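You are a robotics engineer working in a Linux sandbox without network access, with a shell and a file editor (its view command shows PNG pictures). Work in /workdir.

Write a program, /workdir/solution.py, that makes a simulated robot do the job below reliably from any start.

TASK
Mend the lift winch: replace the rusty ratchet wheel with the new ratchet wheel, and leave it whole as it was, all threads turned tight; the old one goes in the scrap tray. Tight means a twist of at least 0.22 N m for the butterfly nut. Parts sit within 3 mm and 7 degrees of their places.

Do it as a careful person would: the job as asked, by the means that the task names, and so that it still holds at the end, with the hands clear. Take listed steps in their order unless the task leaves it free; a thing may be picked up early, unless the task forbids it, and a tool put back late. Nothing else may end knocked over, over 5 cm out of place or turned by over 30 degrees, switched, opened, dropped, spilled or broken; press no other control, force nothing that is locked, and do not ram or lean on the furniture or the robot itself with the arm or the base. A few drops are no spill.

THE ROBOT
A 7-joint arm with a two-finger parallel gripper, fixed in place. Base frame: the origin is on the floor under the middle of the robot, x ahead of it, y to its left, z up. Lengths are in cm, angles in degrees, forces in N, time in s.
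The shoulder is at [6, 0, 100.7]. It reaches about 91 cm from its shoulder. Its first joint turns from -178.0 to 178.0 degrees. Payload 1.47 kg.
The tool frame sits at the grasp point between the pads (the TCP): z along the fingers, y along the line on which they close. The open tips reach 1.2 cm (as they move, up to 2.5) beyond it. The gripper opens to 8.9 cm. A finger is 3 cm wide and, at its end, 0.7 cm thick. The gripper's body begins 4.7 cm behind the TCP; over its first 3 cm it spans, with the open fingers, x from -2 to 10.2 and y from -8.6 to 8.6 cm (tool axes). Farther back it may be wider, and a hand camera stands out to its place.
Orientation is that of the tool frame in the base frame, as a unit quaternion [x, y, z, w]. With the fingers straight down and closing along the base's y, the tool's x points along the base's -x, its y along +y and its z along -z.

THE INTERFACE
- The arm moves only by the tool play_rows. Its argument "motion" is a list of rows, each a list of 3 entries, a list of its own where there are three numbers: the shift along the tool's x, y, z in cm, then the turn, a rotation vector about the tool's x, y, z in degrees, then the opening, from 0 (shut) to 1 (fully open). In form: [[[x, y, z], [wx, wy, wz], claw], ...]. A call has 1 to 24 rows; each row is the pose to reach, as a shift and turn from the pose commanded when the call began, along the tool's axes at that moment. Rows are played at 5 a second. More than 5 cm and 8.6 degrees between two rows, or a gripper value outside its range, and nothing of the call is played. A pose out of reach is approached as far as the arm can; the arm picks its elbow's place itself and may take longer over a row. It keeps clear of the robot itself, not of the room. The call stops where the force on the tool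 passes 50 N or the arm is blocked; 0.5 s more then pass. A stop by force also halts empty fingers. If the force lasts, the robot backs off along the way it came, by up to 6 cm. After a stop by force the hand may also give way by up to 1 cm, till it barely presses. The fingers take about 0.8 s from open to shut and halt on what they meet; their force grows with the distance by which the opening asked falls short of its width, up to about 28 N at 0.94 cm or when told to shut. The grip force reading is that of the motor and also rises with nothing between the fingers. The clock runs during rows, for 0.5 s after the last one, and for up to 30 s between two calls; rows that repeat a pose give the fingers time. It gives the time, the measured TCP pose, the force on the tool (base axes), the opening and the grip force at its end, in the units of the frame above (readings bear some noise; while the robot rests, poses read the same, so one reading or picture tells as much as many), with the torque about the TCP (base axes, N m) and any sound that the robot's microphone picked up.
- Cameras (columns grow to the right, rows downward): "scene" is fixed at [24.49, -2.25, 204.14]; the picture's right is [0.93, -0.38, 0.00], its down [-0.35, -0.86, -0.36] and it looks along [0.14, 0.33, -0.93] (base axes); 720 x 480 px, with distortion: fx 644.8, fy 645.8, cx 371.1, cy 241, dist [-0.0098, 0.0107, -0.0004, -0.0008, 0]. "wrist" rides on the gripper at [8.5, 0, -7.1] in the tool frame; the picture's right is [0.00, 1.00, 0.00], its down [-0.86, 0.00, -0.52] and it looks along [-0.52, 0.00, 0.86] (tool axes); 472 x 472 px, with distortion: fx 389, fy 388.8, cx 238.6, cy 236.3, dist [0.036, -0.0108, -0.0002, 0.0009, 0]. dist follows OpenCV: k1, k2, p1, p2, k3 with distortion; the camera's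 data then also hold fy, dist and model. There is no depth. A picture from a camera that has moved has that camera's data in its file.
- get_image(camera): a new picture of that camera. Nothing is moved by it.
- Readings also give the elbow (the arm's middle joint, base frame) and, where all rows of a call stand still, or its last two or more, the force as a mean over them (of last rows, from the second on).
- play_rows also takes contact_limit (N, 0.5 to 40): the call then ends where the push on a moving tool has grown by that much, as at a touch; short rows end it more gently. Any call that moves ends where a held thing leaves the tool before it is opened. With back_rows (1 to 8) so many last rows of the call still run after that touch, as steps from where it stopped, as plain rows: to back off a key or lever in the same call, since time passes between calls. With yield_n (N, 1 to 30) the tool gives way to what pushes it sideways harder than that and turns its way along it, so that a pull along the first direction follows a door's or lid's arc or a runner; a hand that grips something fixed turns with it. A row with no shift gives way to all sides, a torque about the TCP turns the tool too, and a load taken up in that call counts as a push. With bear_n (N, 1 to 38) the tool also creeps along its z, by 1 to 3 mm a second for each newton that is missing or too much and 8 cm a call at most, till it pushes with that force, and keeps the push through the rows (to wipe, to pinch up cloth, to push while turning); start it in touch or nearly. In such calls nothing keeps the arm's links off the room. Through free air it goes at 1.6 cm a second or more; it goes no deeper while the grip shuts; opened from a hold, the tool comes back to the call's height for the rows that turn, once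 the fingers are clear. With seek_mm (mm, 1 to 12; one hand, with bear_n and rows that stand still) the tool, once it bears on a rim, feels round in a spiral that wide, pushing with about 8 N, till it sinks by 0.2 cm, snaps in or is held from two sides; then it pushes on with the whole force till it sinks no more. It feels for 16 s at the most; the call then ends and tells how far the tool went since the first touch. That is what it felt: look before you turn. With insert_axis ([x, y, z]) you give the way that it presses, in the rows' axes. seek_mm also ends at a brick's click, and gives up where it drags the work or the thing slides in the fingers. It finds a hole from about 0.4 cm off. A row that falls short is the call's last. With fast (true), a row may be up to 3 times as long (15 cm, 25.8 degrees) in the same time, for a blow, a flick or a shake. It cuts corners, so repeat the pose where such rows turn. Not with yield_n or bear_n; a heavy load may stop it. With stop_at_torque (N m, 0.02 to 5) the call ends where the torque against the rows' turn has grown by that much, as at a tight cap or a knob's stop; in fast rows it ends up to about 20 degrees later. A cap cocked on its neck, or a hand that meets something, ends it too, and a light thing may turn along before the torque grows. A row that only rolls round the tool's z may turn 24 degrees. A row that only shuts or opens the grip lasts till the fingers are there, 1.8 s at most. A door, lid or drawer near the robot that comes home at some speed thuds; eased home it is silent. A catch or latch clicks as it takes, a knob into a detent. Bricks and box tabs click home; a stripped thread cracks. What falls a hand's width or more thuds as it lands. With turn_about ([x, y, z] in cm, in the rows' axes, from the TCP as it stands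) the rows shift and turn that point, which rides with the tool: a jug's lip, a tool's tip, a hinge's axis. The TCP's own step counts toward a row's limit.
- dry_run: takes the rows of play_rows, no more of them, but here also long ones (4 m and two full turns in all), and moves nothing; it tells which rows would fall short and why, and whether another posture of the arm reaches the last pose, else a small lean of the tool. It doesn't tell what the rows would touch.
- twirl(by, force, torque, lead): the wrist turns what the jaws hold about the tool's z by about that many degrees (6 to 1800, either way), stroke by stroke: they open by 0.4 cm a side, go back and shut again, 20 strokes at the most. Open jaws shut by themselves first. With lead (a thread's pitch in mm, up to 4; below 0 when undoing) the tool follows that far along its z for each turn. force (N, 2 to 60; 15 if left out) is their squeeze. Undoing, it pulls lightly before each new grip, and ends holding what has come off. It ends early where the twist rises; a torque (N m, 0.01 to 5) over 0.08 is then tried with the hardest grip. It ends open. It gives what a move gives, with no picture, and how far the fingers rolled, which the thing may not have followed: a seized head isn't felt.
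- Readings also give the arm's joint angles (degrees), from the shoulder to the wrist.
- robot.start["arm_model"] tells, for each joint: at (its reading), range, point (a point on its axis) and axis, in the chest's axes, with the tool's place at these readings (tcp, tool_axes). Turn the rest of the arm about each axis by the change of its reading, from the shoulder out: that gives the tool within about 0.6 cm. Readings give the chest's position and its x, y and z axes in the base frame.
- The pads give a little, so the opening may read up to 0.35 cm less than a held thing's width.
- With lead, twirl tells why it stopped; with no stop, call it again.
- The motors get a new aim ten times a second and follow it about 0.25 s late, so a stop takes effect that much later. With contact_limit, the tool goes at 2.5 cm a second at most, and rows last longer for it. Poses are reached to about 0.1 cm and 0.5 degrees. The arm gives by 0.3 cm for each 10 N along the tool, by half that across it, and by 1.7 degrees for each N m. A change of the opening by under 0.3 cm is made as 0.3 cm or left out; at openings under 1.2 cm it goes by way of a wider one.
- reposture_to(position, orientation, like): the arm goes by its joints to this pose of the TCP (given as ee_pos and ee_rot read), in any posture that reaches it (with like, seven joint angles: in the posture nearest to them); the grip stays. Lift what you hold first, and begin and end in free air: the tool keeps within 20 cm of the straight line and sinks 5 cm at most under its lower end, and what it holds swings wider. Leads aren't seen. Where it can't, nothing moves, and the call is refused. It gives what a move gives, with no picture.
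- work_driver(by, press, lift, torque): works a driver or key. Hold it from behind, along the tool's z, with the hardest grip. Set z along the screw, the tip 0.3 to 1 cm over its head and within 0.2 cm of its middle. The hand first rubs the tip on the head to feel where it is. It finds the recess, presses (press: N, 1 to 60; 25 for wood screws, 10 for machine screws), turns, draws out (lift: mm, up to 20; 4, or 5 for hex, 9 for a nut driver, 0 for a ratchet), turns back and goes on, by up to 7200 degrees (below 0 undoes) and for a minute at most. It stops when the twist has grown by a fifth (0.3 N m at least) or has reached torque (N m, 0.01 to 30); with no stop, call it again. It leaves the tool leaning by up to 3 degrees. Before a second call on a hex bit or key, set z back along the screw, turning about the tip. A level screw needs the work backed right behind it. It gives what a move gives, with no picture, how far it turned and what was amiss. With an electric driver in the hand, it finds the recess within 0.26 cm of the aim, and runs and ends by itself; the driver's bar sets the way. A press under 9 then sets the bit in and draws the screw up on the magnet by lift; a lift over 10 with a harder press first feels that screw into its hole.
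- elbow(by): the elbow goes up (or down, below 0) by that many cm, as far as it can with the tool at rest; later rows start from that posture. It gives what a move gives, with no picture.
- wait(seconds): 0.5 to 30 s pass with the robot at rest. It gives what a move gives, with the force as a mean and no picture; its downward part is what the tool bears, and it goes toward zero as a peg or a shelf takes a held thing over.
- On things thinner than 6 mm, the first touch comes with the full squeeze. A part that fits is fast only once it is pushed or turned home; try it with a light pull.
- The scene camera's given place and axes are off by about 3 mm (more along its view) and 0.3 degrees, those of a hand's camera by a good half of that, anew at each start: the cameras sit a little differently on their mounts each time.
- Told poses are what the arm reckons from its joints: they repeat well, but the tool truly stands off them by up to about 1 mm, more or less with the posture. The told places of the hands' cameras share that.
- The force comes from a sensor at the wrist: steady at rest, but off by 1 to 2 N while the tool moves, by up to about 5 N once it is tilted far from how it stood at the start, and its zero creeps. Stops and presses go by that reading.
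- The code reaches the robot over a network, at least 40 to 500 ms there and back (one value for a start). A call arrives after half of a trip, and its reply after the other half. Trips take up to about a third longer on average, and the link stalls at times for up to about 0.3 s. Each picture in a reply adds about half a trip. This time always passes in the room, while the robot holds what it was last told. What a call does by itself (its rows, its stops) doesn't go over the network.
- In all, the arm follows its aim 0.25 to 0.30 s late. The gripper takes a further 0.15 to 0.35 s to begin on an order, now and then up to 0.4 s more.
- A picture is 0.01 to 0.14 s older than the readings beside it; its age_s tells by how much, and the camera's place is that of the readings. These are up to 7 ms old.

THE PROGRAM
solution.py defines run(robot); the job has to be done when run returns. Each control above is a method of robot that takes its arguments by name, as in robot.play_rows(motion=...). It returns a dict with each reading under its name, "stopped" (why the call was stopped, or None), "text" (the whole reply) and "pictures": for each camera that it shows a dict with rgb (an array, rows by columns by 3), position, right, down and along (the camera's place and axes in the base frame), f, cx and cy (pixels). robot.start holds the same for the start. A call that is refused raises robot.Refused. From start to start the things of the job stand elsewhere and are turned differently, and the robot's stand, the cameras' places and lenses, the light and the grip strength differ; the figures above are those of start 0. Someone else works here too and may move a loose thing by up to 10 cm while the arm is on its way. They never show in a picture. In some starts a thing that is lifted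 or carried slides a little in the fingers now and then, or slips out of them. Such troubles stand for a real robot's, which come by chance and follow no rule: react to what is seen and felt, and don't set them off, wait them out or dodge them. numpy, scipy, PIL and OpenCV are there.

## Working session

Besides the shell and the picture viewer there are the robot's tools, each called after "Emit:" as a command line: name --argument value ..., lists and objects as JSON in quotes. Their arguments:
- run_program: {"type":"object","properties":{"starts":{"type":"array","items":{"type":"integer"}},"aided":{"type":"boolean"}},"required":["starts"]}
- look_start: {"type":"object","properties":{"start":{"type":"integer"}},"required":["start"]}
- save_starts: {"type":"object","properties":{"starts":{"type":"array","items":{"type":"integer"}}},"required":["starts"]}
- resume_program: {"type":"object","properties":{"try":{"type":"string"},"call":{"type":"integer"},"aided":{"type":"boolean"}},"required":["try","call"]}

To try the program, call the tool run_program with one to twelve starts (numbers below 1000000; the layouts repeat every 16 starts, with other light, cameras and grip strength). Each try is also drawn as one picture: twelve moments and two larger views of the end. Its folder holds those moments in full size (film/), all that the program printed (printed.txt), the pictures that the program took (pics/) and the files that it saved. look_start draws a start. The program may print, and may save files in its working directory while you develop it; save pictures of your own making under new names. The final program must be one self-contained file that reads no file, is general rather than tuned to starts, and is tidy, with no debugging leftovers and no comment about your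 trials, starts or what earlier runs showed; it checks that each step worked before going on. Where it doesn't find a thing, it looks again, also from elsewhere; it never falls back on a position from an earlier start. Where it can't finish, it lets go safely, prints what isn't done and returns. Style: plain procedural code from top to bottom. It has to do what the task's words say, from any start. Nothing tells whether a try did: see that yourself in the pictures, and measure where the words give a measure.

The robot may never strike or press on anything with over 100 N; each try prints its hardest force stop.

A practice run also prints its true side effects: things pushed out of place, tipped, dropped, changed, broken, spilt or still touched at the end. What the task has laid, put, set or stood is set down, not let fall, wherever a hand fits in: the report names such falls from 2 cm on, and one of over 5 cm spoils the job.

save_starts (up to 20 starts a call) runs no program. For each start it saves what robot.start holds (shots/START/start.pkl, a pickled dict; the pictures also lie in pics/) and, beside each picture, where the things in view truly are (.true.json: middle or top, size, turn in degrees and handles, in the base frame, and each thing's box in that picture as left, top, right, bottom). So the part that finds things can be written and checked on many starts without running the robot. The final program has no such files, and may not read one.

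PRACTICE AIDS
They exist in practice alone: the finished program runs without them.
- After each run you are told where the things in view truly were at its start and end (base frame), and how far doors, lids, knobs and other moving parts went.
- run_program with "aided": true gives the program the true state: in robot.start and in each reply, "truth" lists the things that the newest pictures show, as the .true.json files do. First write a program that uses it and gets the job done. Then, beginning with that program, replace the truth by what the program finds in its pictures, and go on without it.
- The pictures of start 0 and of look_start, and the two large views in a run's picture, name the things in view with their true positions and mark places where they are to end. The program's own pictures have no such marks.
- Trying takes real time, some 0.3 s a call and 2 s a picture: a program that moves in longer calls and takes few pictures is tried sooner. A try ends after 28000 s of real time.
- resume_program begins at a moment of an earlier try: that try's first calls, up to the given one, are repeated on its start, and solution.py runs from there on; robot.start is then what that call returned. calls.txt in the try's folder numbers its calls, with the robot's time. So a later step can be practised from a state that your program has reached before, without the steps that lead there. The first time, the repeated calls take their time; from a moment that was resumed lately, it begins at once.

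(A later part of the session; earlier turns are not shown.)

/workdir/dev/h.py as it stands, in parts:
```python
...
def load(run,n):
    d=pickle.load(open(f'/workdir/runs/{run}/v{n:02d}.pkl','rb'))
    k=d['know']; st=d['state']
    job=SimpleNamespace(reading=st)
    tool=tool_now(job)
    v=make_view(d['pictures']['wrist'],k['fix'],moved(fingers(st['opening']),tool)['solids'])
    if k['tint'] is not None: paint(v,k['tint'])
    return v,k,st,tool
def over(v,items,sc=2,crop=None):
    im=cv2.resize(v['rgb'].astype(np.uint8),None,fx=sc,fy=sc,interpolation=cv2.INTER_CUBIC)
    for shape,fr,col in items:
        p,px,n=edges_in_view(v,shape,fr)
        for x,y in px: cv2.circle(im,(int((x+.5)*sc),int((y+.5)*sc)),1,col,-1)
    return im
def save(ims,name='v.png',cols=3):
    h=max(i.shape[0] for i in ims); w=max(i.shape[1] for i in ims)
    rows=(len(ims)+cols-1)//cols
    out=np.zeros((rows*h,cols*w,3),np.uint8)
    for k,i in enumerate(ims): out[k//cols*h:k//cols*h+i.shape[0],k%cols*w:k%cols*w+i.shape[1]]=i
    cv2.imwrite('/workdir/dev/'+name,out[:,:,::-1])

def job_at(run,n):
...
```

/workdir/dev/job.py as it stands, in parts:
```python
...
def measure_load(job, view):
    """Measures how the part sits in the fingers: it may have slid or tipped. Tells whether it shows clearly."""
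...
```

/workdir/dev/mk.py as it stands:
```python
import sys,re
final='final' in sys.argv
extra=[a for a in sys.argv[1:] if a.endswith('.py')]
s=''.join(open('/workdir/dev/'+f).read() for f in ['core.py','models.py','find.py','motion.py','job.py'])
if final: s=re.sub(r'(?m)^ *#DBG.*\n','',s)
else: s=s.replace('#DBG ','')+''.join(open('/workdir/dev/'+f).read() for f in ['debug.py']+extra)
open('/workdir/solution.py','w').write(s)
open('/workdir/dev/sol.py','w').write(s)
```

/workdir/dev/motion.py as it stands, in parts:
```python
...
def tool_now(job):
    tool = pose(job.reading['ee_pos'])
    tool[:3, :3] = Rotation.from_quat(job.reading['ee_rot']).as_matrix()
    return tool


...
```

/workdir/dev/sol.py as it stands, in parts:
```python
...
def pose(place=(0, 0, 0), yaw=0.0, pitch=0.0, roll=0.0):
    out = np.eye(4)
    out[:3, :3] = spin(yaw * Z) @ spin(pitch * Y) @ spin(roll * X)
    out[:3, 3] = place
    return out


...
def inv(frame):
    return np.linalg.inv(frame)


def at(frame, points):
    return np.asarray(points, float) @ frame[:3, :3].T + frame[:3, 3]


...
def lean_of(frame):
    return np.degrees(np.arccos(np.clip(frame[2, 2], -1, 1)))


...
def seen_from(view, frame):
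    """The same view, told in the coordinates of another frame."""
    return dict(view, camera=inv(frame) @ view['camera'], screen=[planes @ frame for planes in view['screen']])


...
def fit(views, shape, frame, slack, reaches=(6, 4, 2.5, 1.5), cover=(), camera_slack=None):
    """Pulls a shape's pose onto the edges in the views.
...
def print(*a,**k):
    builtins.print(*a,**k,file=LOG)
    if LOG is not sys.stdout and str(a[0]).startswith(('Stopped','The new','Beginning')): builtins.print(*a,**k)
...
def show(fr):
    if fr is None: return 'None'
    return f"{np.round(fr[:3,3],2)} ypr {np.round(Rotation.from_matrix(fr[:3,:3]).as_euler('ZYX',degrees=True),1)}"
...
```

```bash
cd /workdir/dev; cat models.py find.py
```

```text
# ---------------------------------------------------------------- the winch and its parts
# The winch's frame lies on the table under the spindle, with x toward the guard's stud.
# A part's frame lies at the bottom of its bore (for the guard: under its large hole).

DIRECTIONS = np.array([spin(137.5 * k * Z) @ [np.sqrt(1 - z * z), 0, z] for k, z in enumerate(np.linspace(-0.99, 0.99, 80))])


def base_shape():
    shapes = [prism(oblong(-8.5, 8.5, -5.98, 5.98), 0, 0.45), prism(oblong(-6.2, 6.6, -4.17, 4.17), 3.56, 3.98),
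              solid(oblong(-5.8, 6.0, -3.9, 3.9), 0.4, 3.7), wire(level(oblong(-3.04, 3.04, -5.75, -4.3), 0.45)),
              solid(oblong(-0.6, 0.6, -0.6, 0.6), 4, 8.6), wire(level(oblong(-0.5, 0.5, -0.5, 0.5), 8.8)),
              post(0, 0, 0.31, 8.6, 9.97, 12, False), post(4.6, 0, 0.31, 4, 7.03, 12, False)]
    for x in (-7.45, 7.45):
        for y in (-4.84, 4.84):
            shapes += [wire(level(circle(x, y, 0.96), 0.65), 9), solid(circle(x, y, 0.8, 8), 0.4, 1.15)]
    return join(*shapes)


def wheel_shape():
    angle = np.radians(np.repeat(np.arange(12) * 30.0, 2) + np.tile([0, 1.6], 12))
    teeth = np.tile([2.426, 1.965], 12)[:, None] * np.column_stack([np.cos(angle), np.sin(angle)])
    shapes = [solid(np.array([[0, 0], teeth[k - 1], teeth[k]]), 0, 0.82) for k in range(0, 24, 2)]
    shapes += [wire(level(teeth, z), 0.25) for z in (0, 0.82)]
    shapes += [wire(level(oblong(-0.625, 0.625, -0.625, 0.625), z), 0.1) for z in (0, 2.2)]
    return join(solid(teeth[1::2], 0, 0.82), post(0, 0, 1.19, 0.82, 2.2), *shapes)


def guard_shape():
    top = oblong(-3, 6.2, -2.9, 2.9)
    shapes = [wire(level(top, 1.9)), solid(top, 1.6, 1.9)]
    shapes += [wire(level(hole, z), 9) for hole in (circle(0, 0, 1.28), circle(4.6, 0, 0.478, 12)) for z in (1.6, 1.9)]
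    for y in (-2.9, 2.9):
        shapes += [solid(oblong(-3, 6.2, *sorted([y, 0.9 * y])), 0, 1.9),
                   wire([[-3, y, 1.9], [-3, y, 0], [6.2, y, 0], [6.2, y, 1.9]], closed=False)]
    return join(*shapes)


def crank_shape():
    bore = [wire(level(oblong(-0.63, 0.63, -0.63, 0.63), z), 0.2) for z in (0, 2.62)]
    return join(post(0, 0, 1.46, 0, 2.62), prism(oblong(-10.46, -1.0, -0.88, 0.88), 2.14, 2.56), *bore,
                post(-9.47, 0, 1.12, 3.3, 5.8, foot=False), solid(circle(-9.47, 0, 1.0, 12), 2.56, 6.5))


def nut_shape():
    outline = np.array([[0.81, 0.06], [1.84, 1.22], [1.78, 1.86], [1.64, 2.08], [1.02, 1.96], [0.6, 1.0]])
    ribs = [wire([[x, z, -0.19], [x, z, 0.19]], 0.12, closed=False) for x, z in outline[[1, 3, 4]]]
    wing = moved(join(prism(outline, -0.19, 0.19, 0.15), *ribs), pose(roll=90))
    bore = [wire(level(circle(0, 0, 0.49, 16), z), 9) for z in (0, 1.07)]
    return join(wing, moved(wing, pose(yaw=180)), post(0, 0, 0.83, 0, 1.07), *bore)


def tray_shape():
    rims = [wire(level(oblong(-x, x, -y, y), z)) for x, y, z in ((6.48, 4.99, 2.8), (6.25, 4.76, 2.8), (6.48, 4.99, 0))]
    walls = [moved(solid(oblong(*wall), 0, 2.8), pose(yaw=yaw)) for yaw in (0, 180)
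             for wall in ((6.25, 6.48, -4.99, 4.99), (-6.48, 6.48, 4.76, 4.99))]
    return join(solid(oblong(-6.3, 6.3, -4.8, 4.8), 0, 0.4), *rims, *walls)


def sights(shape, middle, gap):
    """What a shape shows toward each of the DIRECTIONS: 48 edge points, the same a little farther
    along their edges, and 24 points that lie a gap outside its outline."""
    out = []
    for direction in DIRECTIONS:
        eye = middle + 30 * direction
        points, along = visible_edges(shape, eye)
        across = gap * unit(np.cross(along, direction))
        beside = np.vstack([points + across, points - across])
        beside = beside[~hidden(2 * beside - eye, eye, shape['solids'], -0.5 * gap)]
        out.append(np.vstack([some[np.linspace(0, len(some) - 1, n).astype(int)]
                              for some, n in ((points, 48), (points + 0.1 * along, 48), (beside, 24))]))
    return np.array(out)


def thing(name, shape, spots, period, tip=0.0, **facts):
    """spots: (colour, points that show it); period: the turn after which it looks the same; tip: its pitch
    when it stands on the table; twins: poses in which it looks nearly the same. A part also has its seat on the winch, the heights over it at which it
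    enters and at which it is clear, its grips (tool poses) and its width in them, and pinches (middle, closing direction, width)
    by which it can be taken when it lies askew."""
    spots = [(colour, np.asarray(points, float)) for colour, points in spots]
    body = np.vstack([shape['points'], *(points for _, points in spots)])
    middle = spots[0][1].mean(axis=0)
    size = np.linalg.norm(body - body.mean(axis=0), axis=1).max()
    facts = dict(frame=None, last_seen=None, mounted=False, fallen=False, threaded=False, round=False, pinches=[], twins=[]) | facts
    return SimpleNamespace(name=name, shape=shape, spots=spots, period=period, body=body, middle=middle, size=size,
                           upright=pose(pitch=tip), sights=sights(shape, middle, 0.25 + 0.05 * size), **facts)


def resting(thing, frame):
    """The pose, turned like the frame, in which a thing lies on the level z = 0 with its middle over the origin."""
    return pose(-np.append(at(frame, thing.middle)[:2], at(frame, thing.body)[:, 2].min())) @ frame


def make_wheel(name, colour):
    body = np.vstack([level(circle(0, 0, 1.6, 12), 0.6), level(circle(0, 0, 0.95, 6), 1.8)])
    grips = [pose(yaw=heading) @ pose([0, 0, 1.0 + 1.5 * np.sin(np.radians(lean))], pitch=-lean) @ hand([0, 0, 2.51])
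             for lean in (0, 12, 24) for heading in range(0, 360, 15)]
    pinches = [([0, 0, z], spin(angle * Z) @ X, width) for z, width in ((0.41, 4.8), (1.7, 2.38)) for angle in range(0, 180, 30)]
    return thing(name, wheel_shape(), [(colour, body)], 90, seat=pose([0, 0, 4]), entry=4.8, clear=6.0, grips=grips, width=2.33,
                 pinches=pinches + [([0, 0, 1.1], Z, 2.2)], round=True, twins=[pose(yaw=30), pose(yaw=60)])


def make_guard():
    top = [[x, y, 1.75] for x in (-2.5, -1, 1, 2.5, 4, 5.7) for y in (-2.4, -1.6, 1.6, 2.4)]
    pinches = [([x, 0, 0.95], Y, 5.81) for x in (1.6, -1, 4.2)] + [([1.6, y, 0.95], Z, 1.9) for y in (-2, 2)]
    return thing('ratchet guard', guard_shape(), [('yellow', top)], 360, seat=pose([0, 0, 4]), entry=1.5, clear=6.0,
                 grips=[hand([1.6, 0, 2.45]), hand([1.6, 0, 2.45], 180)], width=5.81, pinches=pinches, twins=[pose(3.2 * X, 180)])


def make_crank():
    handle = [[-9.47 + x, y, z] for x, y in circle(0, 0, 0.7, 4) for z in (3.5, 5, 6.4)]
    steel = np.vstack([level(circle(0, 0, 1.1, 6), 1.8), [[x, 0, 2.35] for x in range(-7, -1)]])
    pinches = [([-9.47, 0, 4.9], X, 2.24), ([-4.3, 0, 2.35], Y, 1.8), ([-4.3, 0, 2.35], Z, 0.42), ([0, 0, 1.2], X, 2.92)]
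    return thing('crank', crank_shape(), [('red', handle), ('dark', steel)], 360, tip=-12.8, seat=pose([0, 0, 6.2]), entry=2.6, clear=3.8,
                 grips=[hand([-3.9, 0, 3.72]), hand([-3.9, 0, 3.72], 180)], width=1.8, pinches=pinches)


def make_nut(name, seat):
    body = np.vstack([level(circle(0, 0, 0.65, 6), 0.9), [[x, 0, abs(x) + 0.15] for x in (-1.6, -1.3, -1, 1, 1.3, 1.6)]])
    pinches = [([0, 0, 1.3], X, 3.68), ([0, 0, 1.04], Z, 2.08), ([0, 0, 0.53], Y, 1.66)] + [([x, 0, 1.55], Y, 0.4) for x in (-1.35, 1.35)]
    return thing(name, nut_shape(), [('yellow', body)], 180, seat=pose(seat), entry=1.15, clear=1.2,
                 grips=[hand([0, 0, 3.7]), hand([0, 0, 3.7], 180)], width=0.41, pinches=pinches, threaded=True)


def make_tray():
    floor = [[x, y, 0.3] for x in (-5.8, -3, 3, 5.8) for y in (-4.3, 0, 4.3)]
    rim = [[x, y, 2.6] for x in (-6, 0, 6) for y in (-4.7, 4.7)]
    return thing('scrap tray', tray_shape(), [('red', floor + rim)], 180,
                 grips=[hand([0, 0, 9], heading) for heading in range(0, 360, 30)], width=7.2)


def make_winch(parts):
    """The whole winch, with the given parts on their seats."""
    guard = [[x, y, 5.9] for x in (-2, 0, 2, 4, 5.7) for y in (-2.3, 2.3)]
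    plate = [[x, y, 0.45] for x in (-5.5, -4, 4, 5.5) for y in (-5.3, 5.3)] + \
            [[x, y, 0.45] for x in (-7.8, 7.8) for y in (-3, -1.5, 1.5, 3)] + \
            [[x, y, 4] for x in (-5.3, -2, 2, 5) for y in (-3.6, 3.6)]
    handle = [[-9.47, 0, z] for z in (10, 11, 12)]
    shape = join(base_shape(), *(moved(part.shape, part.seat) for part in parts))
    return thing('winch', shape, [('yellow', guard), ('blue', plate), ('red', handle)], 360)


# ---------------------------------------------------------------- finding things in pictures

def tints(view):
    """How red, how yellow and how bright each pixel is."""
    light = np.log(cv2.GaussianBlur(view['rgb'], (0, 0), 0.7) + 4)
    return np.dstack([light[..., 0] - light[..., 1], light[..., 1] - light[..., 2], light[..., 1]])


def paint(view, table_tint):
    """Sorts the pixels into colours, judged against the table's tint."""
    red, yellow, bright = np.moveaxis(tints(view) - table_tint, -1, 0)
    warm = red + yellow
    masks = {'table': (np.abs(warm) < 0.12) & (np.abs(red - yellow) < 0.12) & (bright < 0.45),
             'yellow': (yellow > 0.17) & (red < 0.3), 'red': (red > 0.33) & (yellow < 0.1),
             'rust': (red > 0.12) & (red < 0.36) & (np.abs(yellow - 0.09) < 0.13),
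             'blue': warm < -0.27, 'grey': (warm < -0.12) & (warm > -0.45) & (bright > -0.7),
             'dark': (warm < -0.14) & (warm > -0.55), 'paper': (bright > 0.4) & (warm < 0),
             'shade': (warm < 0) & (warm > -0.27) & (bright < -0.1)}
    view['colours'] = {name: np.pad(mask[1:-1, 1:-1], 1).astype(np.float32) for name, mask in masks.items()}


def indices(view, pixels):
    return tuple(np.clip(np.round(pixels[..., k]), 0, view['rgb'].shape[1 - k] - 1).astype(int) for k in (1, 0))


def shows(view, colour, points):
    """For each point, whether the picture has that colour there."""
    return view['colours'][colour][indices(view, project(view, points))]


def clues(view, thing, known):
    """Layers that speak for a thing: two for the direction of edges, one where its outline can't end, and
    one for each of its colours. What the known things (shape, pose, colour) explain counts less."""
    lines, alike = np.zeros((2, *view['rgb'].shape[:2]), np.float32)
    for shape, frame, colour in known:
        lines[indices(view, edges_in_view(view, shape, frame)[1])] = 1
        if colour == thing.spots[0][0]:
            cv2.fillConvexPoly(alike, cv2.convexHull(project(view, at(frame, shape['points'])).astype(np.int32)), 1)
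    down, right = np.gradient(view['rgb'] / (0.6 + view['rgb'].mean(axis=2, keepdims=True) / 250), axis=(0, 1))
    grain = np.dstack([(down ** 2 - right ** 2).sum(axis=2), -2 * (down * right).sum(axis=2)])
    strength = np.clip((np.linalg.norm(grain, axis=2) ** 0.5 - 2) / 6, 0, 1) * (1 - 0.7 * cv2.dilate(lines, np.ones((5, 5))))
    colours = [view['colours'][colour] for colour, _ in thing.spots]
    alike = cv2.dilate(alike, np.ones((5, 5)))
    return np.dstack([unit(grain) * strength[..., None], np.max(colours, axis=0) * (1 - alike),
                      *(mask * (1 - 0.25 * alike) for mask in colours)]).astype(np.float32)


def likeness(view, layers, thing, frames):
    """For each of many poses: how well the thing's edges and how well its colours agree with the clues."""
    turns, places = frames[:, :3, :3], frames[:, None, :3, 3]
    eyes = ((view['camera'][:3, 3] - places) @ turns)[:, 0] - thing.middle
    spots = np.vstack([points for _, points in thing.spots])
    cloud = np.hstack([thing.sights[(eyes @ DIRECTIONS.T).argmax(axis=1)], np.tile(spots, (len(frames), 1, 1))])
    pixels = project(view, cloud @ turns.transpose(0, 2, 1) + places)
    seen = layers[indices(view, pixels)] * in_frame(view, pixels)[..., None]
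    x, y = np.moveaxis(unit(pixels[:, 48:96] - pixels[:, :48]), -1, 0)
    own = np.repeat(3 + np.arange(len(thing.spots)), [len(points) for _, points in thing.spots])
    return ((seen[:, :48, 0] * (x * x - y * y) + seen[:, :48, 1] * 2 * x * y).mean(axis=1),
            seen[:, 120 + np.arange(len(spots)), own].mean(axis=1) - 0.6 * seen[:, 96:120, 2].mean(axis=1))


def shaken(thing, frames, steps):
    """The poses, each shifted and turned about the thing's centre by its step."""
    out, centre = frames.copy(), thing.body.mean(axis=0)
    out[:, :3, :3] = Rotation.from_rotvec(steps[:, 3:]).as_matrix() @ frames[:, :3, :3]
    out[:, :3, 3] += steps[:, :3] + (frames - out)[:, :3, :3] @ centre
    return out


def search(views, thing, guesses, slack, known=()):
    """Improves many guessed poses at once, from coarse to fine. Gives the best one and its merit (0 to 1)."""
    if not len(guesses):
        return None, 0.0
    random = np.random.default_rng(0)
    sharp = [clues(view, thing, known) for view in views]
    scale = (np.array(slack) > 0) / np.repeat([1, 0.6 * thing.size], 3)
    frames, spread = guesses, 0.2 + 0.1 * thing.size
    for chains in (240, 120, 60, 30):
        layers = []
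        for view, image in zip(views, sharp):
            blur = 0.4 * spread * view['focal'][0] / np.median(np.linalg.norm(frames[:, :3, 3] - view['camera'][:3, 3], axis=1))
            layers.append(cv2.GaussianBlur(image, (0, 0), blur))
            layers[-1][..., :2] *= 1 + blur / 4

        def score(poses):
            return np.concatenate([sum(sum(likeness(view, image, thing, some)) for view, image in zip(views, layers))
                                   for some in np.array_split(poses, 1 + len(poses) // 1000)])

        frames = frames[np.argsort(-score(frames))[:chains]]
        for _ in range(max(np.count_nonzero(slack) - 1, 2)):
            steps = random.normal(0, spread, (len(frames), 16, 6)) * scale * np.linspace(0, 1, 16)[:, None]
            trials = shaken(thing, np.repeat(frames, 16, axis=0), steps.reshape(-1, 6))
            frames = trials[16 * np.arange(len(frames)) + score(trials).reshape(-1, 16).argmax(axis=1)]
        spread *= 0.6
    distinct = []
    for frame in frames[np.argsort(-score(frames))]:
        if all(apart(frame, other)[0] > 0.3 or apart(frame, other)[1] > 10 for other in distinct):
            distinct.append(frame)
    best = max((refine(views, thing, frame, slack, known) for frame in distinct[:5]), key=merit_of)
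    return max([best] + [refine(views, thing, best[0] @ twin, slack, known) for twin in thing.twins], key=merit_of)


def merit_of(found):
    return found[1]


def refine(views, thing, guess, slack, known=()):
    """A thing's pose near a guess, with a merit that counts both its edges and its colours."""
    views = [view for view in views if in_frame(view, project(view, at(guess, thing.middle)))]
    if not views:
        return guess, 0.0
    cover = [planes for shape, frame, _ in known for planes in moved(shape, frame)['solids']]
    frame, edges = fit(views, thing.shape, guess, slack, (5, 3.5, 2.5, 1.5), cover)
    grain, colour = np.mean([likeness(view, clues(view, thing, known), thing, frame[None]) for view in views], axis=0)[:, 0]
    #DBG LAST[:] = edges, grain, colour
    return frame, float(np.sqrt(edges * max(colour, 0) * np.clip(0.3 + 2 * grain, 0, 1)))


def lattice(xs, ys, zs):
    return np.stack(np.meshgrid(xs, ys, zs, indexing='ij'), axis=-1).reshape(-1, 3).astype(float)


def scattered(thing, places, turns, count):
    """Random poses that have the thing's middle at one of the places, and one of the turns plus any yaw."""
    if not len(places):
        return []
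    random = np.random.default_rng(0)
    frames = np.tile(np.eye(4), (count, 1, 1))
    frames[:, :3, :3] = spin(np.outer(random.uniform(0, 360, count), Z)) @ random.choice(turns, count)
    frames[:, :3, 3] = random.choice(places, count) - frames[:, :3, :3] @ thing.middle
    return frames


def search_upright(views, thing, places, slack, known=()):
    """Searches for a thing that stands upright on one of the places."""
    places = places + at(resting(thing, thing.upright), thing.middle)
    places = places[np.any([shows(view, thing.spots[0][0], places) > 0 for view in views], axis=0)]
    return search(views, thing, scattered(thing, places, [thing.upright[:3, :3]], 8000), slack, known)


def spot_winch(view, winch, heights):
    """The winch's pose in a view, on a table at one of the heights, with its merit."""
    paint(view, np.median(tints(view).reshape(-1, 3), axis=0))
    return search_upright([view], winch, lattice(range(-90, 90), range(-90, 90), heights), [2, 2, 3, 0, 0, 8])
```

```bash
cd /workdir/dev; cat motion.py
```

```text
# ---------------------------------------------------------------- moving the hand
# The job holds the robot, its last reading, the pose and opening last asked for (aim, opening),
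# the part in the hand (load) and all that has been found so far.

WIDEST = 8.88
ROOM = 1.6
SHOULDER = np.array([6.0, 0.0, 100.7])


class Trouble(Exception):
    """A step can't be finished."""


class Lost(Exception):
    """A part isn't where it should be, and has to be found and fetched anew."""


def bearing(frame):
    return np.degrees(np.arctan2(frame[1, 3] - SHOULDER[1], frame[0, 3] - SHOULDER[0]))


def overreach(tool):
    """How far the wrist would lie beyond what the arm reaches with ease."""
    wrist = at(inv(tool), SHOULDER) + 24.7 * Z
    return np.hypot(wrist[2], np.linalg.norm(wrist[:2]) - 7.6) - 64.2


def in_reach(tool):
    return pose(-1.15 * max(overreach(tool), 0) * spin(bearing(tool) * Z) @ X) @ tool


def tool_now(job):
    tool = pose(job.reading['ee_pos'])
    tool[:3, :3] = Rotation.from_quat(job.reading['ee_rot']).as_matrix()
    return tool


def way(job, start, goal, step=4.5):
    """Poses from start to goal. The wrist goes round the way that keeps it off its limits."""
    a, b = (np.append(f[:3, 3], Rotation.from_matrix(f[:3, :3]).as_euler('ZYX', degrees=True)) for f in (start, goal))
    change = np.append(b[:3] - a[:3], wrap(b[3:] - a[3:]))
    if abs(change[3]) > 20:
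        unwound = bearing(start) - job.reading['joint angles'][6]
        change[3] = bearing(goal) + wrap(b[3] - bearing(goal)) - unwound - wrap(a[3] - unwound)
    n = int(np.ceil(max(np.linalg.norm(change[:3]) / step, np.abs(change[3:]).sum() / 8, 1e-6)))
    return [pose(v[:3], *v[3:]) for v in np.linspace(a, a + change, n + 1)[1:]]


def playable(job, rows):
    """The rows, with steps put in where one lies too far from the one before."""
    out, last = [], job.aim
    for goal, opening in rows:
        shift, angle = apart(last, goal)
        rolls = shift < 1e-6 and np.allclose(last[:3, 2], goal[:3, 2])
        count = int(np.ceil(max(shift / 4.9, angle / (23.95 if rolls else 8.5), 1)))
        step = np.append((goal - last)[:3, 3], Rotation.from_matrix(goal[:3, :3] @ last[:3, :3].T).as_rotvec(degrees=True))
        out += [(nudged(last, step * k / count), opening) for k in range(1, count + 1)]
        last = goal
    return out


def play(job, rows, **options):
    """Plays rows of (tool pose, opening) and tells whether they were stopped."""
    stopped = False
    while rows and not stopped:
        rows = playable(job, rows)
        batch, rows, motion = rows[:24], rows[24:], []
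        for goal, opening in batch:
            step = inv(job.aim) @ goal
            motion.append([step[:3, 3].round(4).tolist(),
                           Rotation.from_matrix(step[:3, :3]).as_rotvec(degrees=True).round(4).tolist(),
                           float(np.clip(opening / WIDEST, 0, 1))])
        job.reading = job.robot.play_rows(motion=motion, **options)
        job.aim, job.opening = batch[-1]
        stopped = bool(job.reading['stopped'])
        if stopped or apart(job.aim, tool_now(job))[0] > 0.6 or 'out of reach' in job.reading['text']:
            job.aim = tool_now(job)
        #DBG log_play(job, motion, options)
        if job.load and (job.reading['opening'] < 0.7 * job.load.grip.width or 'left the tool' in str(job.reading['stopped'])):
            part, job.load = job.load, None
            part.frame = job.aim @ part.held
            lose(part, fallen=True)
            set_opening(job, part.grip.width + ROOM)
            raise Lost(f'the {part.name} slipped out of the fingers')
    return stopped


def lose(thing, fallen=False):
    """Forgets where a thing is, and notes where to start looking for it. A fallen one may lie any way up."""
    if thing.frame is not None:
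        thing.last_seen = at(thing.frame, thing.middle)
    thing.frame, thing.mounted, thing.fallen = None, False, fallen or thing.fallen


def rest(job):
    """Stands still for a moment; gives the force and the torque."""
    play(job, [(job.aim, job.opening)] * 3)
    return np.array(job.reading['wrist_force']), np.array(job.reading['torque'])


def set_opening(job, opening):
    play(job, [(job.aim, opening)])
    return job.reading['opening']


def glide(job, poses, opening=None):
    """Moves through free air, and keeps the aim in step with where the arm arrives."""
    if play(job, [(tool, job.opening if opening is None else opening) for tool in poses]):
        rest(job)
        raise Trouble('the arm was stopped on its way')
    job.aim = pose(0.3 * (tool_now(job) - job.aim)[:3, 3]) @ job.aim


def creep(job, goal, limit, step=0.25):
    """Moves slowly in a straight line and tells whether a touch of limit N stopped it."""
    start = job.aim
    stopped = play(job, [(tool, job.opening) for tool in way(job, start, goal, step)], contact_limit=limit)
    if stopped:
        line = (goal - start)[:3, 3]
        on_line = pose(line * (line @ (job.aim - goal)[:3, 3]) / max(line @ line, 1e-9)) @ goal
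        if apart(on_line, job.aim)[0] < 0.6:
            job.aim = on_line
    return stopped


def raise_elbow(job):
    """Brings the elbow back up; turns of the wrist let it wander."""
    job.reading = job.robot.elbow(by=15)
    job.aim = pose(0.5 * (tool_now(job) - job.aim)[:3, 3]) @ job.aim


def ease_arm(job):
    """Takes the empty hand up and the arm back to its plain posture, if it has wandered from that."""
    angles = job.reading['joint angles']
    if abs(angles[2]) > 35 or abs(angles[4]) > 60 or angles[5] < 10:
        up = raised(job.aim, max(job.winch[2, 3] + 24 - job.aim[2, 3], 0))
        glide(job, way(job, job.aim, in_reach(up)))
        turn = np.clip(wrap(bearing(up) - yaw_of(up)), -120, 120)
        goal = in_reach(hand(up[:3, 3], bearing(up) - turn))
        glide(job, way(job, job.aim, goal))
        try:
            job.reading = job.robot.reposture_to(position=goal[:3, 3].tolist(), like=[bearing(goal), 20, 0, 100, 0, 60, turn],
                                                 orientation=Rotation.from_matrix(goal[:3, :3]).as_quat().tolist())
            job.aim = tool_now(job)
        except job.robot.Refused:
            #DBG traceback.print_exc(file=LOG)
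            raise_elbow(job)
        #DBG print('eased', angles, brief(job))


def hand_boxes(opening, gap=0.0):
    """The hand as boxes in the tool frame, (lowest corner, highest corner), with a gap left between the fingers."""
    half, tip = opening / 2, tip_depth(opening)
    layers = ((1.6, 0.9, tip), (1.7, 1.5, tip - 1.5), (2, 2.8, tip - 3.4), (2.2, 4.3, tip - 4.9))
    jaws = [([-x, y0, -12], [x, y1, z]) for x, out, z in layers for y0, y1 in ((gap / 2, half + out), (-half - out, -gap / 2))]
    return jaws + [([-2.2, -half, -12], [2.2, half, -4.6]), ([0, -2.6, -30], [10.8, 2.6, -4.6]), ([-7.5, -6, -40], [5, 6, -7.7])]


@cache
def hand_corners(opening):
    return np.vstack([lattice(*zip(low, high)) for low, high in hand_boxes(opening, opening)])


def load_box(part):
    points = at(part.held, part.body)
    return points.min(axis=0) - 0.3, points.max(axis=0) + [0.3, 0.3, 1.0]


def others(job, but=None):
    """The things whose places are known, but for one and for what the hand holds."""
    return [thing for thing in job.things if thing.frame is not None and thing is not but and thing is not job.load]


def obstacles(job, but=None):
    return np.vstack([job.card, at(job.winch, job.base['points']), *(at(t.frame, t.body) for t in others(job, but))])


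def clearance(points, tool, boxes):
    local = at(inv(tool), points)
    return min(np.linalg.norm(np.maximum(np.maximum(low - local, local - high), 0), axis=1).min() for low, high in boxes)


def travel(job, goal, opening=None):
    """Takes the hand up, across and down to the goal, high enough to clear all that is known."""
    opening = job.opening if opening is None else opening
    boxes = hand_boxes(max(opening, job.reading['opening'])) + ([load_box(job.load)] if job.load else [])
    points = obstacles(job)
    for height in job.winch[2, 3] + np.arange(10, 36):
        start, end = (in_reach(raised(tool, max(height - tool[2, 3], 0))) for tool in (job.aim, goal))
        if min(clearance(points, in_reach(tool), boxes) for tool in [start] + way(job, start, end, 1.5)) > 1.5:
            break
    step = 1.8 if job.load else 4.5
    if start[2, 3] > job.aim[2, 3] + 0.3:
        glide(job, way(job, job.aim, start, 0.8 * step))
    down = [end] + way(job, end, goal, 0.8 * step) if end[2, 3] > goal[2, 3] + 0.3 else way(job, end, goal)
    glide(job, [in_reach(tool) for tool in way(job, job.aim, end, step)] + down, opening)


def back_door(job, tool):
    """The pose behind the winch by which the part in the hand goes to or from a pose over its seat.
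    That keeps the part away from the table's edge."""
    points, boxes = obstacles(job), hand_boxes(job.reading['opening']) + [load_box(job.load)]
    for shift in ((-7, 8, 1), (-4, 9, 1), (0, 9.5, 1), (0, 5, 1)):
        door = in_reach(pose(job.winch[:3, :3] @ shift) @ tool)
        if all(clearance(points, step, boxes) > 0.5 for step in way(job, tool, door, 1.5)[3:] + [door]):
            return door
    return raised(tool, 0.5)


def handiest(job, tools, opening, but=None):
    """Which of the tool poses leaves the most room, within reach and with little turning or leaning."""
    points, boxes = obstacles(job, but), hand_boxes(opening)

    def cost(tool):
        turn = wrap(yaw_of(tool) - bearing(tool))
        return (-10 * min(clearance(points, tool, boxes), 2.5) + 40 * max(overreach(tool), 0)
                + 0.02 * abs(turn - wrap(yaw_of(job.aim) - bearing(job.aim))) + 0.4 * max(abs(turn) - 140, 0)
                + 0.4 * (180 - lean_of(tool)))
    return int(np.argmin([cost(tool) for tool in tools]))
```

```bash
cd /workdir/dev; python3 mk.py; cat > t16.py <<'E'
from h import *
job,v=job_at('017_start62',59)
part=job.load; tool=tool_now(job); local=seen_from(v,tool)
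print(show(part.held))
h,e=fit([local], part.shape, part.held, [0.3, 0.3, 0, 0, 0, 2], (4, 2.5, 1.5)); print(show(h),e)
old=part.held.copy()
for pitch, aside in ((0, 0), (-8, 0), (8, 0), (0, -0.6), (0, 0.6)):
    for slide in (0, 0.3, 0.6, 0.9):
        guess = pose(aside * X - slide * tool[2, :3]) @ pose(2 * Z, pitch=pitch) @ pose(-2 * Z) @ part.held
        o,oe = fit([local], part.shape, guess, [0.3, 0.3, 0.3, 0, 5, 2]); print(pitch,aside,slide,show(o),round(oe,2))
measure_load(job,v)
a=over(local,[(part.shape,old,(255,0,0))],4)[700:1500,500:1400]
b=over(local,[(part.shape,part.held,(0,255,0))],4)[700:1500,500:1400]
save([a,b],cols=2)
E
python3 t16.py
```

```text
[-0.01 -0.    3.73] ypr [180.  -0. 180.]
[-0.08 -0.11  3.73] ypr [179.9  -0.  180. ] 0.4955122470855713
0 0 0 [-0.04 -0.11  3.67] ypr [179.8  -0.  180. ] 0.51
0 0 0.3 [-0.04 -0.09  4.02] ypr [-179.8    0.1 -180. ] 0.4
0 0 0.6 [-0.02 -0.08  4.33] ypr [-179.7    0.3 -180. ] 0.28
0 0 0.9 [-0.11 -0.04  4.55] ypr [ 179.1   -1.6 -180. ] 0.44
-8 0 0 [-0.32 -0.09  3.68] ypr [-179.8    6.6  180. ] 0.47
-8 0 0.3 [-0.23 -0.09  4.02] ypr [-179.6    7.4  180. ] 0.41
-8 0 0.6 [-0.32 -0.03  4.26] ypr [ 179.     7.6 -180. ] 0.39
-8 0 0.9 [-0.27 -0.05  4.61] ypr [ 180.     6.7 -180. ] 0.3
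8 0 0 [ 0.2  -0.1   3.71] ypr [-180.    -5.6 -180. ] 0.47
8 0 0.3 [ 0.16 -0.09  3.98] ypr [-179.8   -8.9  180. ] 0.42
8 0 0.6 [ 0.24 -0.05  4.33] ypr [179.   -7.4 180. ] 0.45
8 0 0.9 [ 0.16 -0.04  4.58] ypr [178.9  -7.9 180. ] 0.41
0 -0.6 0 [-0.64 -0.    3.71] ypr [ 180.    -0.4 -180. ] 0.14
0 -0.6 0.3 [-0.54  0.    4.07] ypr [180.   2. 180.] 0.36
0 -0.6 0.6 [-0.61  0.    4.34] ypr [ 180.    -0.5 -180. ] 0.42
0 -0.6 0.9 [-0.6  -0.05  4.66] ypr [ 179.8   -3.1 -180. ] 0.6
0 0.6 0 [ 0.54 -0.1   3.68] ypr [ 180.    -0.3 -180. ] 0.26
0 0.6 0.3 [ 0.54 -0.05  3.99] ypr [179.7   0.1 180. ] 0.3
0 0.6 0.6 [ 0.68 -0.04  4.39] ypr [179.9   2.3 180. ] 0.27
0 0.6 0.9 [ 0.55 -0.03  4.57] ypr [179.9   2.1 180. ] 0.27
held crank's nut was [-0.01 -0.    3.73] ypr [180.  -0. 180.] now [-0.6  -0.05  4.66] ypr [ 179.8   -3.1 -180. ] 0.6 [([47.8, 37.0, 80.9], -74.0, 0), ([45.3, 50.9, 87.3], -45.0, 0)]
```

View /workdir/dev/v.png

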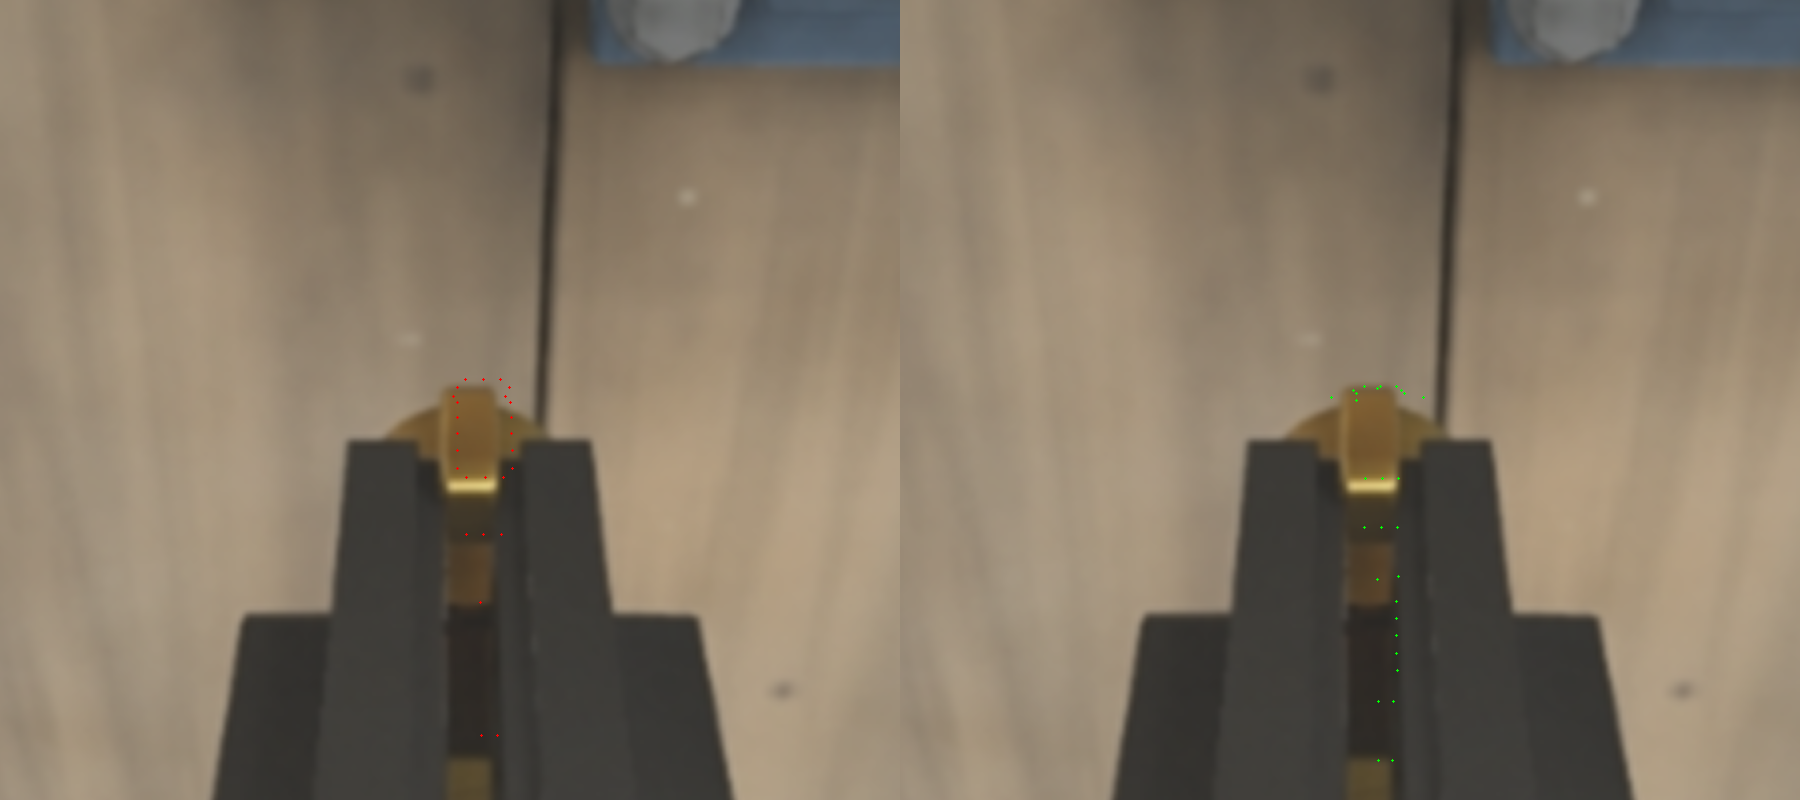

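```bash
cd /workdir/dev; cat > t17.py <<'E'
from h import *
import os,re
data=[]
for run in sorted(os.listdir('/workdir/runs')):
    if run[:3] not in ('012','013','014','015','016','017'): continue
    lg=f'/workdir/runs/{run}/log.txt'
    if not os.path.exists(lg): continue
    last=None
    for l in open(lg):
        m=re.match(r'\s+\[v(\d+)\]',l)
        if m: last=int(m.group(1))
        if l.startswith('held '): data.append((run,last,l.strip()))
print(len(data))
pickle.dump(data,open('helds.pkl','wb'))
d=pickle.load(open('/workdir/runs/017_start62/v59.pkl','rb'))
print(d['state']['truth'])
E
python3 t17.py; ls ../runs | cut -c1-3 | uniq -c; du -sh ../runs; nproc
```

```text
364
[{'name': 'new ratchet wheel', 'centre': [44.6, 40.3, 79.1], 'size': [4.4, 4.4, 2.2], 'yaw': -45.0, 'tilt': 0, 'foot_top_z': [78.0, 80.2]}, {'name': 'ratchet guard', 'centre': [45.7, 39.3, 78.9], 'size': [9.2, 5.8, 1.9], 'yaw': -45.0, 'tilt': 0, 'foot_top_z': [78.0, 79.9]}, {'name': 'winch crank', 'centre': [41.2, 43.6, 83.4], 'size': [12.1, 2.9, 6.6], 'yaw': -45.0, 'tilt': 2, 'foot_top_z': [79.8, 86.9]}, {'name': 'butterfly nut', 'centre': [47.8, 37.0, 80.9], 'size': [3.7, 1.7, 2.1], 'yaw': -74.0, 'tilt': 0, 'foot_top_z': [79.9, 82.0]}, {'name': 'butterfly nut', 'centre': [45.3, 50.9, 87.3], 'size': [3.7, 1.7, 2.1], 'yaw': -45.0, 'tilt': 0, 'foot_top_z': [86.2, 88.3]}, {'name': 'scrap', 'top': [62.9, 24.7, 74.4], 'size': [12.4, 9.4], 'yaw': -45.0}, {'name': 'leaflet', 'centre': [71.7, 57.5, 87.3], 'size': [42.0, 19.3, 26.5], 'yaw': -44.0, 'tilt': 0, 'foot_top_z': [74.0, 100.5]}, {'name': 'scrap tray', 'centre': [62.9, 24.7, 75.4], 'size': [13.0, 10.0, 2.8], 'yaw': -45.0, 'tilt': 0, 'foot_top_z': [74.0, 76.8]}]
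      1 002
      1 003
      1 004
      1 005
      1 006
      1 007
      1 008
      1 009
      2 010
      2 011
      6 012
      8 013
     12 014
      1 015
     12 016
     12 017
2.5G	../runs
2
```

```bash
cd /workdir/dev; cat > t18.py <<'E'
from h import *
import re
data=pickle.load(open('helds.pkl','rb'))
rows=[]
for run,n,l in data:
    try: d=pickle.load(open(f'/workdir/runs/{run}/v{n:02d}.pkl','rb'))
    except Exception as e: continue
    k,st=d['know'],d['state']
    if 'truth' not in st or k['load'] is None: continue
    name=k['load']; t=k['things'][name]
    tool=tool_now(SimpleNamespace(reading=st))
    key={'crank':'crank','ratchet guard':'guard','new wheel':'new','rusty wheel':'rusty'}.get(name,'nut')
    c=[x for x in st['truth'] if key in x['name']]
    if not c: continue
    c=min(c,key=lambda x:np.linalg.norm(np.array(x['centre'])-tool[:3,3]))
    mid={'nut':[0,0,1.04],'guard':[1.6,0,0.95],'crank':[-4.55,0,3.3],'new':[0,0,1.1],'rusty':[0,0,1.1]}[key]
    tr=at(inv(tool),c['centre']); pr=at(t['held'],mid)
    nums=re.findall(r'now \[(.*?)\] ypr \[(.*?)\] ([\d.]+)',l)[0]
    now=pose([float(x) for x in nums[0].split()],*[float(x) for x in nums[1].split()])
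    nw=at(now,mid)
    plain=getattr(t.get('grip'),'plain',None)
    rows.append((run,n,name,plain,tr-pr,tr-nw,float(nums[2]),c['tilt'],lean_of(tool@t['held']),lean_of(tool@now)))
pickle.dump(rows,open('heldrows.pkl','wb'))
print(len(rows))
for r in rows:
    if np.linalg.norm(r[4][[0,2]])>0.28 or np.linalg.norm(r[5][[0,2]])>0.28 or r[6]<0.45 or abs(r[7]-r[9])>4:
        print(r[0],r[1],r[2],r[3],'true-prior',r[4].round(2),'true-meas',r[5].round(2),r[6],'tilt',r[7],round(r[8]),round(r[9]))
for key in ('nut','guard','crank','wheel'):
    a=[r for r in rows if r[2].endswith(key) and r[3] and np.linalg.norm(r[4])<0.3]
    print(key,len(a),'prior',np.mean([r[4] for r in a],0).round(2),np.std([r[4] for r in a],0).round(2),'meas',np.mean([r[5] for r in a],0).round(2),np.std([r[5] for r in a],0).round(2),'edges',np.percentile([r[6] for r in a],[0,5,50]))
E
python3 t18.py
```

```text
364
014_start16 35 crank's nut True true-prior [-0.27 -0.02  0.04] true-meas [-0.27 -0.05  0.04] 0.61 tilt 5 0 0
014_start24 8 crank True true-prior [0.19 0.02 0.21] true-meas [0.05 0.06 0.13] 0.53 tilt 15 13 14
014_start27 10 ratchet guard True true-prior [-0.15  0.02  0.37] true-meas [-0.09 -0.09  0.  ] 0.91 tilt 1 0 0
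014_start27 18 ratchet guard True true-prior [-0.13 -0.05  0.64] true-meas [-0.04 -0.09  0.03] 0.93 tilt 0 0 0
014_start28 15 new wheel True true-prior [-0.06 -0.    0.19] true-meas [-0.09 -0.07  0.19] 0.2 tilt 0 0 0
014_start28 16 new wheel True true-prior [-0.05 -0.02  0.17] true-meas [-0.08 -0.09  0.17] 0.24 tilt 0 0 0
014_start28 25 crank True true-prior [-0.13  0.04  0.36] true-meas [-0.06  0.07  0.15] 0.71 tilt 2 0 3
014_start31 15 new wheel True true-prior [ 0.1  -0.07  0.07] true-meas [ 0.1  -0.04  0.07] 0.67 tilt 5 0 0
014_start31 16 new wheel True true-prior [0.08 0.02 0.02] true-meas [0.08 0.09 0.02] 0.61 tilt 6 0 0
016_start34 8 crank True true-prior [0.19 0.04 0.41] true-meas [0.12 0.14 0.1 ] 0.59 tilt 16 13 15
016_start34 10 ratchet guard True true-prior [0.1  0.02 0.68] true-meas [0.13 0.1  0.05] 0.97 tilt 1 0 0
016_start34 45 guard's nut True true-prior [-0.15  0.05  0.27] true-meas [-0.03  0.14  0.07] 0.63 tilt 0 0 1
016_start35 24 ratchet guard False true-prior [-0.01  0.04 -0.67] true-meas [-0.01 -0.01 -0.44] 0.34 tilt 1 0 0
016_start35 32 ratchet guard True true-prior [ 0.62 -0.03 -0.99] true-meas [-0.05 -0.06 -1.29] 0.3 tilt 35 1 1
016_start35 33 ratchet guard True true-prior [ 0.64  0.01 -1.  ] true-meas [ 0.57  0.   -1.92] 0.22 tilt 37 1 9
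016_start35 34 ratchet guard True true-prior [ 0.64 -0.02 -1.01] true-meas [ 0.48  0.   -1.88] 0.23 tilt 37 1 7
016_start35 35 ratchet guard True true-prior [ 0.7  -0.06 -1.04] true-meas [ 0.58 -0.07 -1.9 ] 0.27 tilt 37 1 8
016_start35 36 ratchet guard True true-prior [ 0.62 -0.02 -1.01] true-meas [ 0.52 -0.05 -1.92] 0.23 tilt 37 1 7
016_start35 37 ratchet guard True true-prior [ 0.64 -0.11 -1.02] true-meas [ 0.55 -0.11 -1.79] 0.22 tilt 37 1 9
016_start35 38 ratchet guard True true-prior [ 0.61 -0.07 -1.09] true-meas [ 0.53 -0.08 -1.88] 0.21 tilt 37 1 9
016_start35 39 ratchet guard True true-prior [ 0.67 -0.11 -1.1 ] true-meas [ 0.51 -0.11 -1.14] 0.3 tilt 37 1 18
016_start35 40 ratchet guard True true-prior [ 0.64 -0.07 -1.07] true-meas [ 0.49 -0.08 -1.1 ] 0.31 tilt 37 1 18
016_start35 41 ratchet guard True true-prior [ 0.6  -0.07 -1.1 ] true-meas [ 0.45 -0.08 -1.78] 0.21 tilt 37 1 9
016_start35 42 ratchet guard True true-prior [ 0.6   0.07 -1.04] true-meas [ 0.34  0.1  -1.05] 0.28 tilt 37 1 18
016_start35 43 ratchet guard True true-prior [ 0.51  0.03 -1.1 ] true-meas [ 0.23 -0.04 -1.13] 0.28 tilt 37 0 19
016_start35 44 ratchet guard True true-prior [ 0.46 -0.03 -1.02] true-meas [ 0.15 -0.05 -1.03] 0.3 tilt 37 0 18
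016_start35 45 ratchet guard True true-prior [ 0.56 -0.03 -1.04] true-meas [-0.03 -0.02 -1.65] 0.21 tilt 36 0 0
016_start35 46 ratchet guard True true-prior [ 0.62  0.03 -1.06] true-meas [ 0.43  0.03 -1.04] 0.3 tilt 36 0 17
016_start35 47 ratchet guard True true-prior [ 0.58  0.   -1.03] true-meas [ 0.42 -0.01 -1.  ] 0.31 tilt 36 0 18
016_start36 9 guard's nut True true-prior [34.48 -5.1   5.96] true-meas [34.58 -5.1   5.96] 0.6 tilt 0 0 7
016_start37 12 crank False true-prior [-0.02  0.01  0.17] true-meas [-0.23  0.    0.25] 0.54 tilt 48 49 49
016_start39 8 crank True true-prior [0.16 0.   0.08] true-meas [ 0.16 -0.01  0.08] 0.38 tilt 15 13 13
017_start49 19 new wheel True true-prior [ 0.02 -0.    0.44] true-meas [ 0.16  0.1  -0.12] 0.48 tilt 0 0 2
017_start49 35 ratchet guard False true-prior [-0.24 -0.06  0.09] true-meas [ 0.33 -0.1  -0.1 ] 0.71 tilt 77 76 77
017_start49 45 ratchet guard False true-prior [-0.23 -0.01  0.66] true-meas [0.2  0.04 0.34] 0.53 tilt 85 83 82
017_start49 72 crank False true-prior [0.26 0.03 0.01] true-meas [0.25 0.05 0.27] 0.74 tilt 13 14 12
017_start51 33 guard's nut True true-prior [-0.08 -0.02  0.01] true-meas [-0.04  0.07  0.01] 0.44 tilt 0 0 0
017_start51 43 crank's nut True true-prior [-0.12  0.03 -0.05] true-meas [0.22 0.13 0.05] 0.54 tilt 0 0 31
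017_start51 44 crank's nut True true-prior [0.24 0.01 0.  ] true-meas [ 0.52  0.09 -0.08] 0.55 tilt 32 1 17
017_start52 8 crank True true-prior [0.15 0.04 0.24] true-meas [0.11 0.11 0.11] 0.6 tilt 15 13 15
017_start52 63 crank False true-prior [-0.01  0.09  0.  ] true-meas [-0.56  0.02 -0.28] 0.32 tilt 12 13 7
017_start54 7 crank's nut True true-prior [-0.05  0.05  0.05] true-meas [ 0.03 -0.04  0.05] 0.43 tilt 0 0 0
017_start54 41 guard's nut True true-prior [0.07 0.04 0.02] true-meas [ 0.65  0.04 -0.47] 0.53 tilt 1 1 2
017_start54 86 crank's nut True true-prior [ 0.08 -0.01  0.04] true-meas [ 0.05 -0.07  0.04] 0.39 tilt 0 0 0
017_start55 16 crank False true-prior [ 0.2  -0.03  0.14] true-meas [0.28 0.01 0.03] 0.76 tilt 12 13 13
017_start60 14 guard's nut True true-prior [ 0.16 -0.03  0.01] true-meas [ 0.22 -0.18 -0.25] 0.79 tilt 0 0 0
017_start60 38 new wheel True true-prior [0.1  0.05 0.27] true-meas [ 0.11 -0.09  0.07] 0.45 tilt 0 0 0
017_start60 72 crank's nut False true-prior [0.13 0.03 0.06] true-meas [ 0.3  -0.15 -0.05] 0.79 tilt 1 0 1
017_start62 59 crank's nut True true-prior [ 0.04 -0.06 -0.02] true-meas [ 0.68 -0.01 -0.95] 0.6 tilt 0 0 3
017_start63 13 guard's nut True true-prior [ 0.01 -0.07  0.13] true-meas [0.01 0.06 0.13] 0.41 tilt 1 0 0
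017_start70 51 crank True true-prior [-0.06 -0.08  0.09] true-meas [-0.08 -0.2   0.27] 0.81 tilt 0 0 0
nut 121 prior [0.   0.   0.04] [0.09 0.04 0.07] meas [0.01 0.   0.02] [0.13 0.09 0.12] edges [0.39 0.46 0.6 ]
guard 48 prior [0.01 0.   0.04] [0.06 0.04 0.05] meas [-0.01 -0.    0.05] [0.08 0.07 0.05] edges [0.59 0.83 0.92]
crank 77 prior [-0.   0.   0.1] [0.09 0.04 0.08] meas [-0.03 -0.01  0.11] [0.09 0.08 0.09] edges [0.38 0.52 0.62]
wheel 48 prior [0.05 0.02 0.04] [0.08 0.05 0.07] meas [0.07 0.01 0.02] [0.1  0.08 0.06] edges [0.2  0.47 0.74]
```

```bash
cd /workdir/dev; cat > t19.py <<'E'
from h import *
rows=pickle.load(open('heldrows.pkl','rb'))
ims=[]
sel=[('014_start16',35),('016_start34',45),('017_start51',43),('017_start54',41),('017_start60',14),('017_start54',86),('017_start63',13),('017_start51',33),('017_start51',44),('017_start60',72)]
nuts=[r for r in rows if r[2].endswith('nut')]
sel+=[(r[0],r[1]) for r in nuts[3::14]][:8]
for run,n in sel:
    d=pickle.load(open(f'/workdir/runs/{run}/v{n:02d}.pkl','rb'))
    im=cv2.resize(d['pictures']['wrist']['rgb'][235:385,195:285],None,fx=3,fy=3,interpolation=cv2.INTER_CUBIC)
    cv2.putText(im,f'{run[1:3]}_{run[9:]} {n}',(3,15),0,0.5,(255,255,255))
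    ims.append(im)
save(ims,cols=6)
E
python3 t19.py
```

```text
(no output)
```

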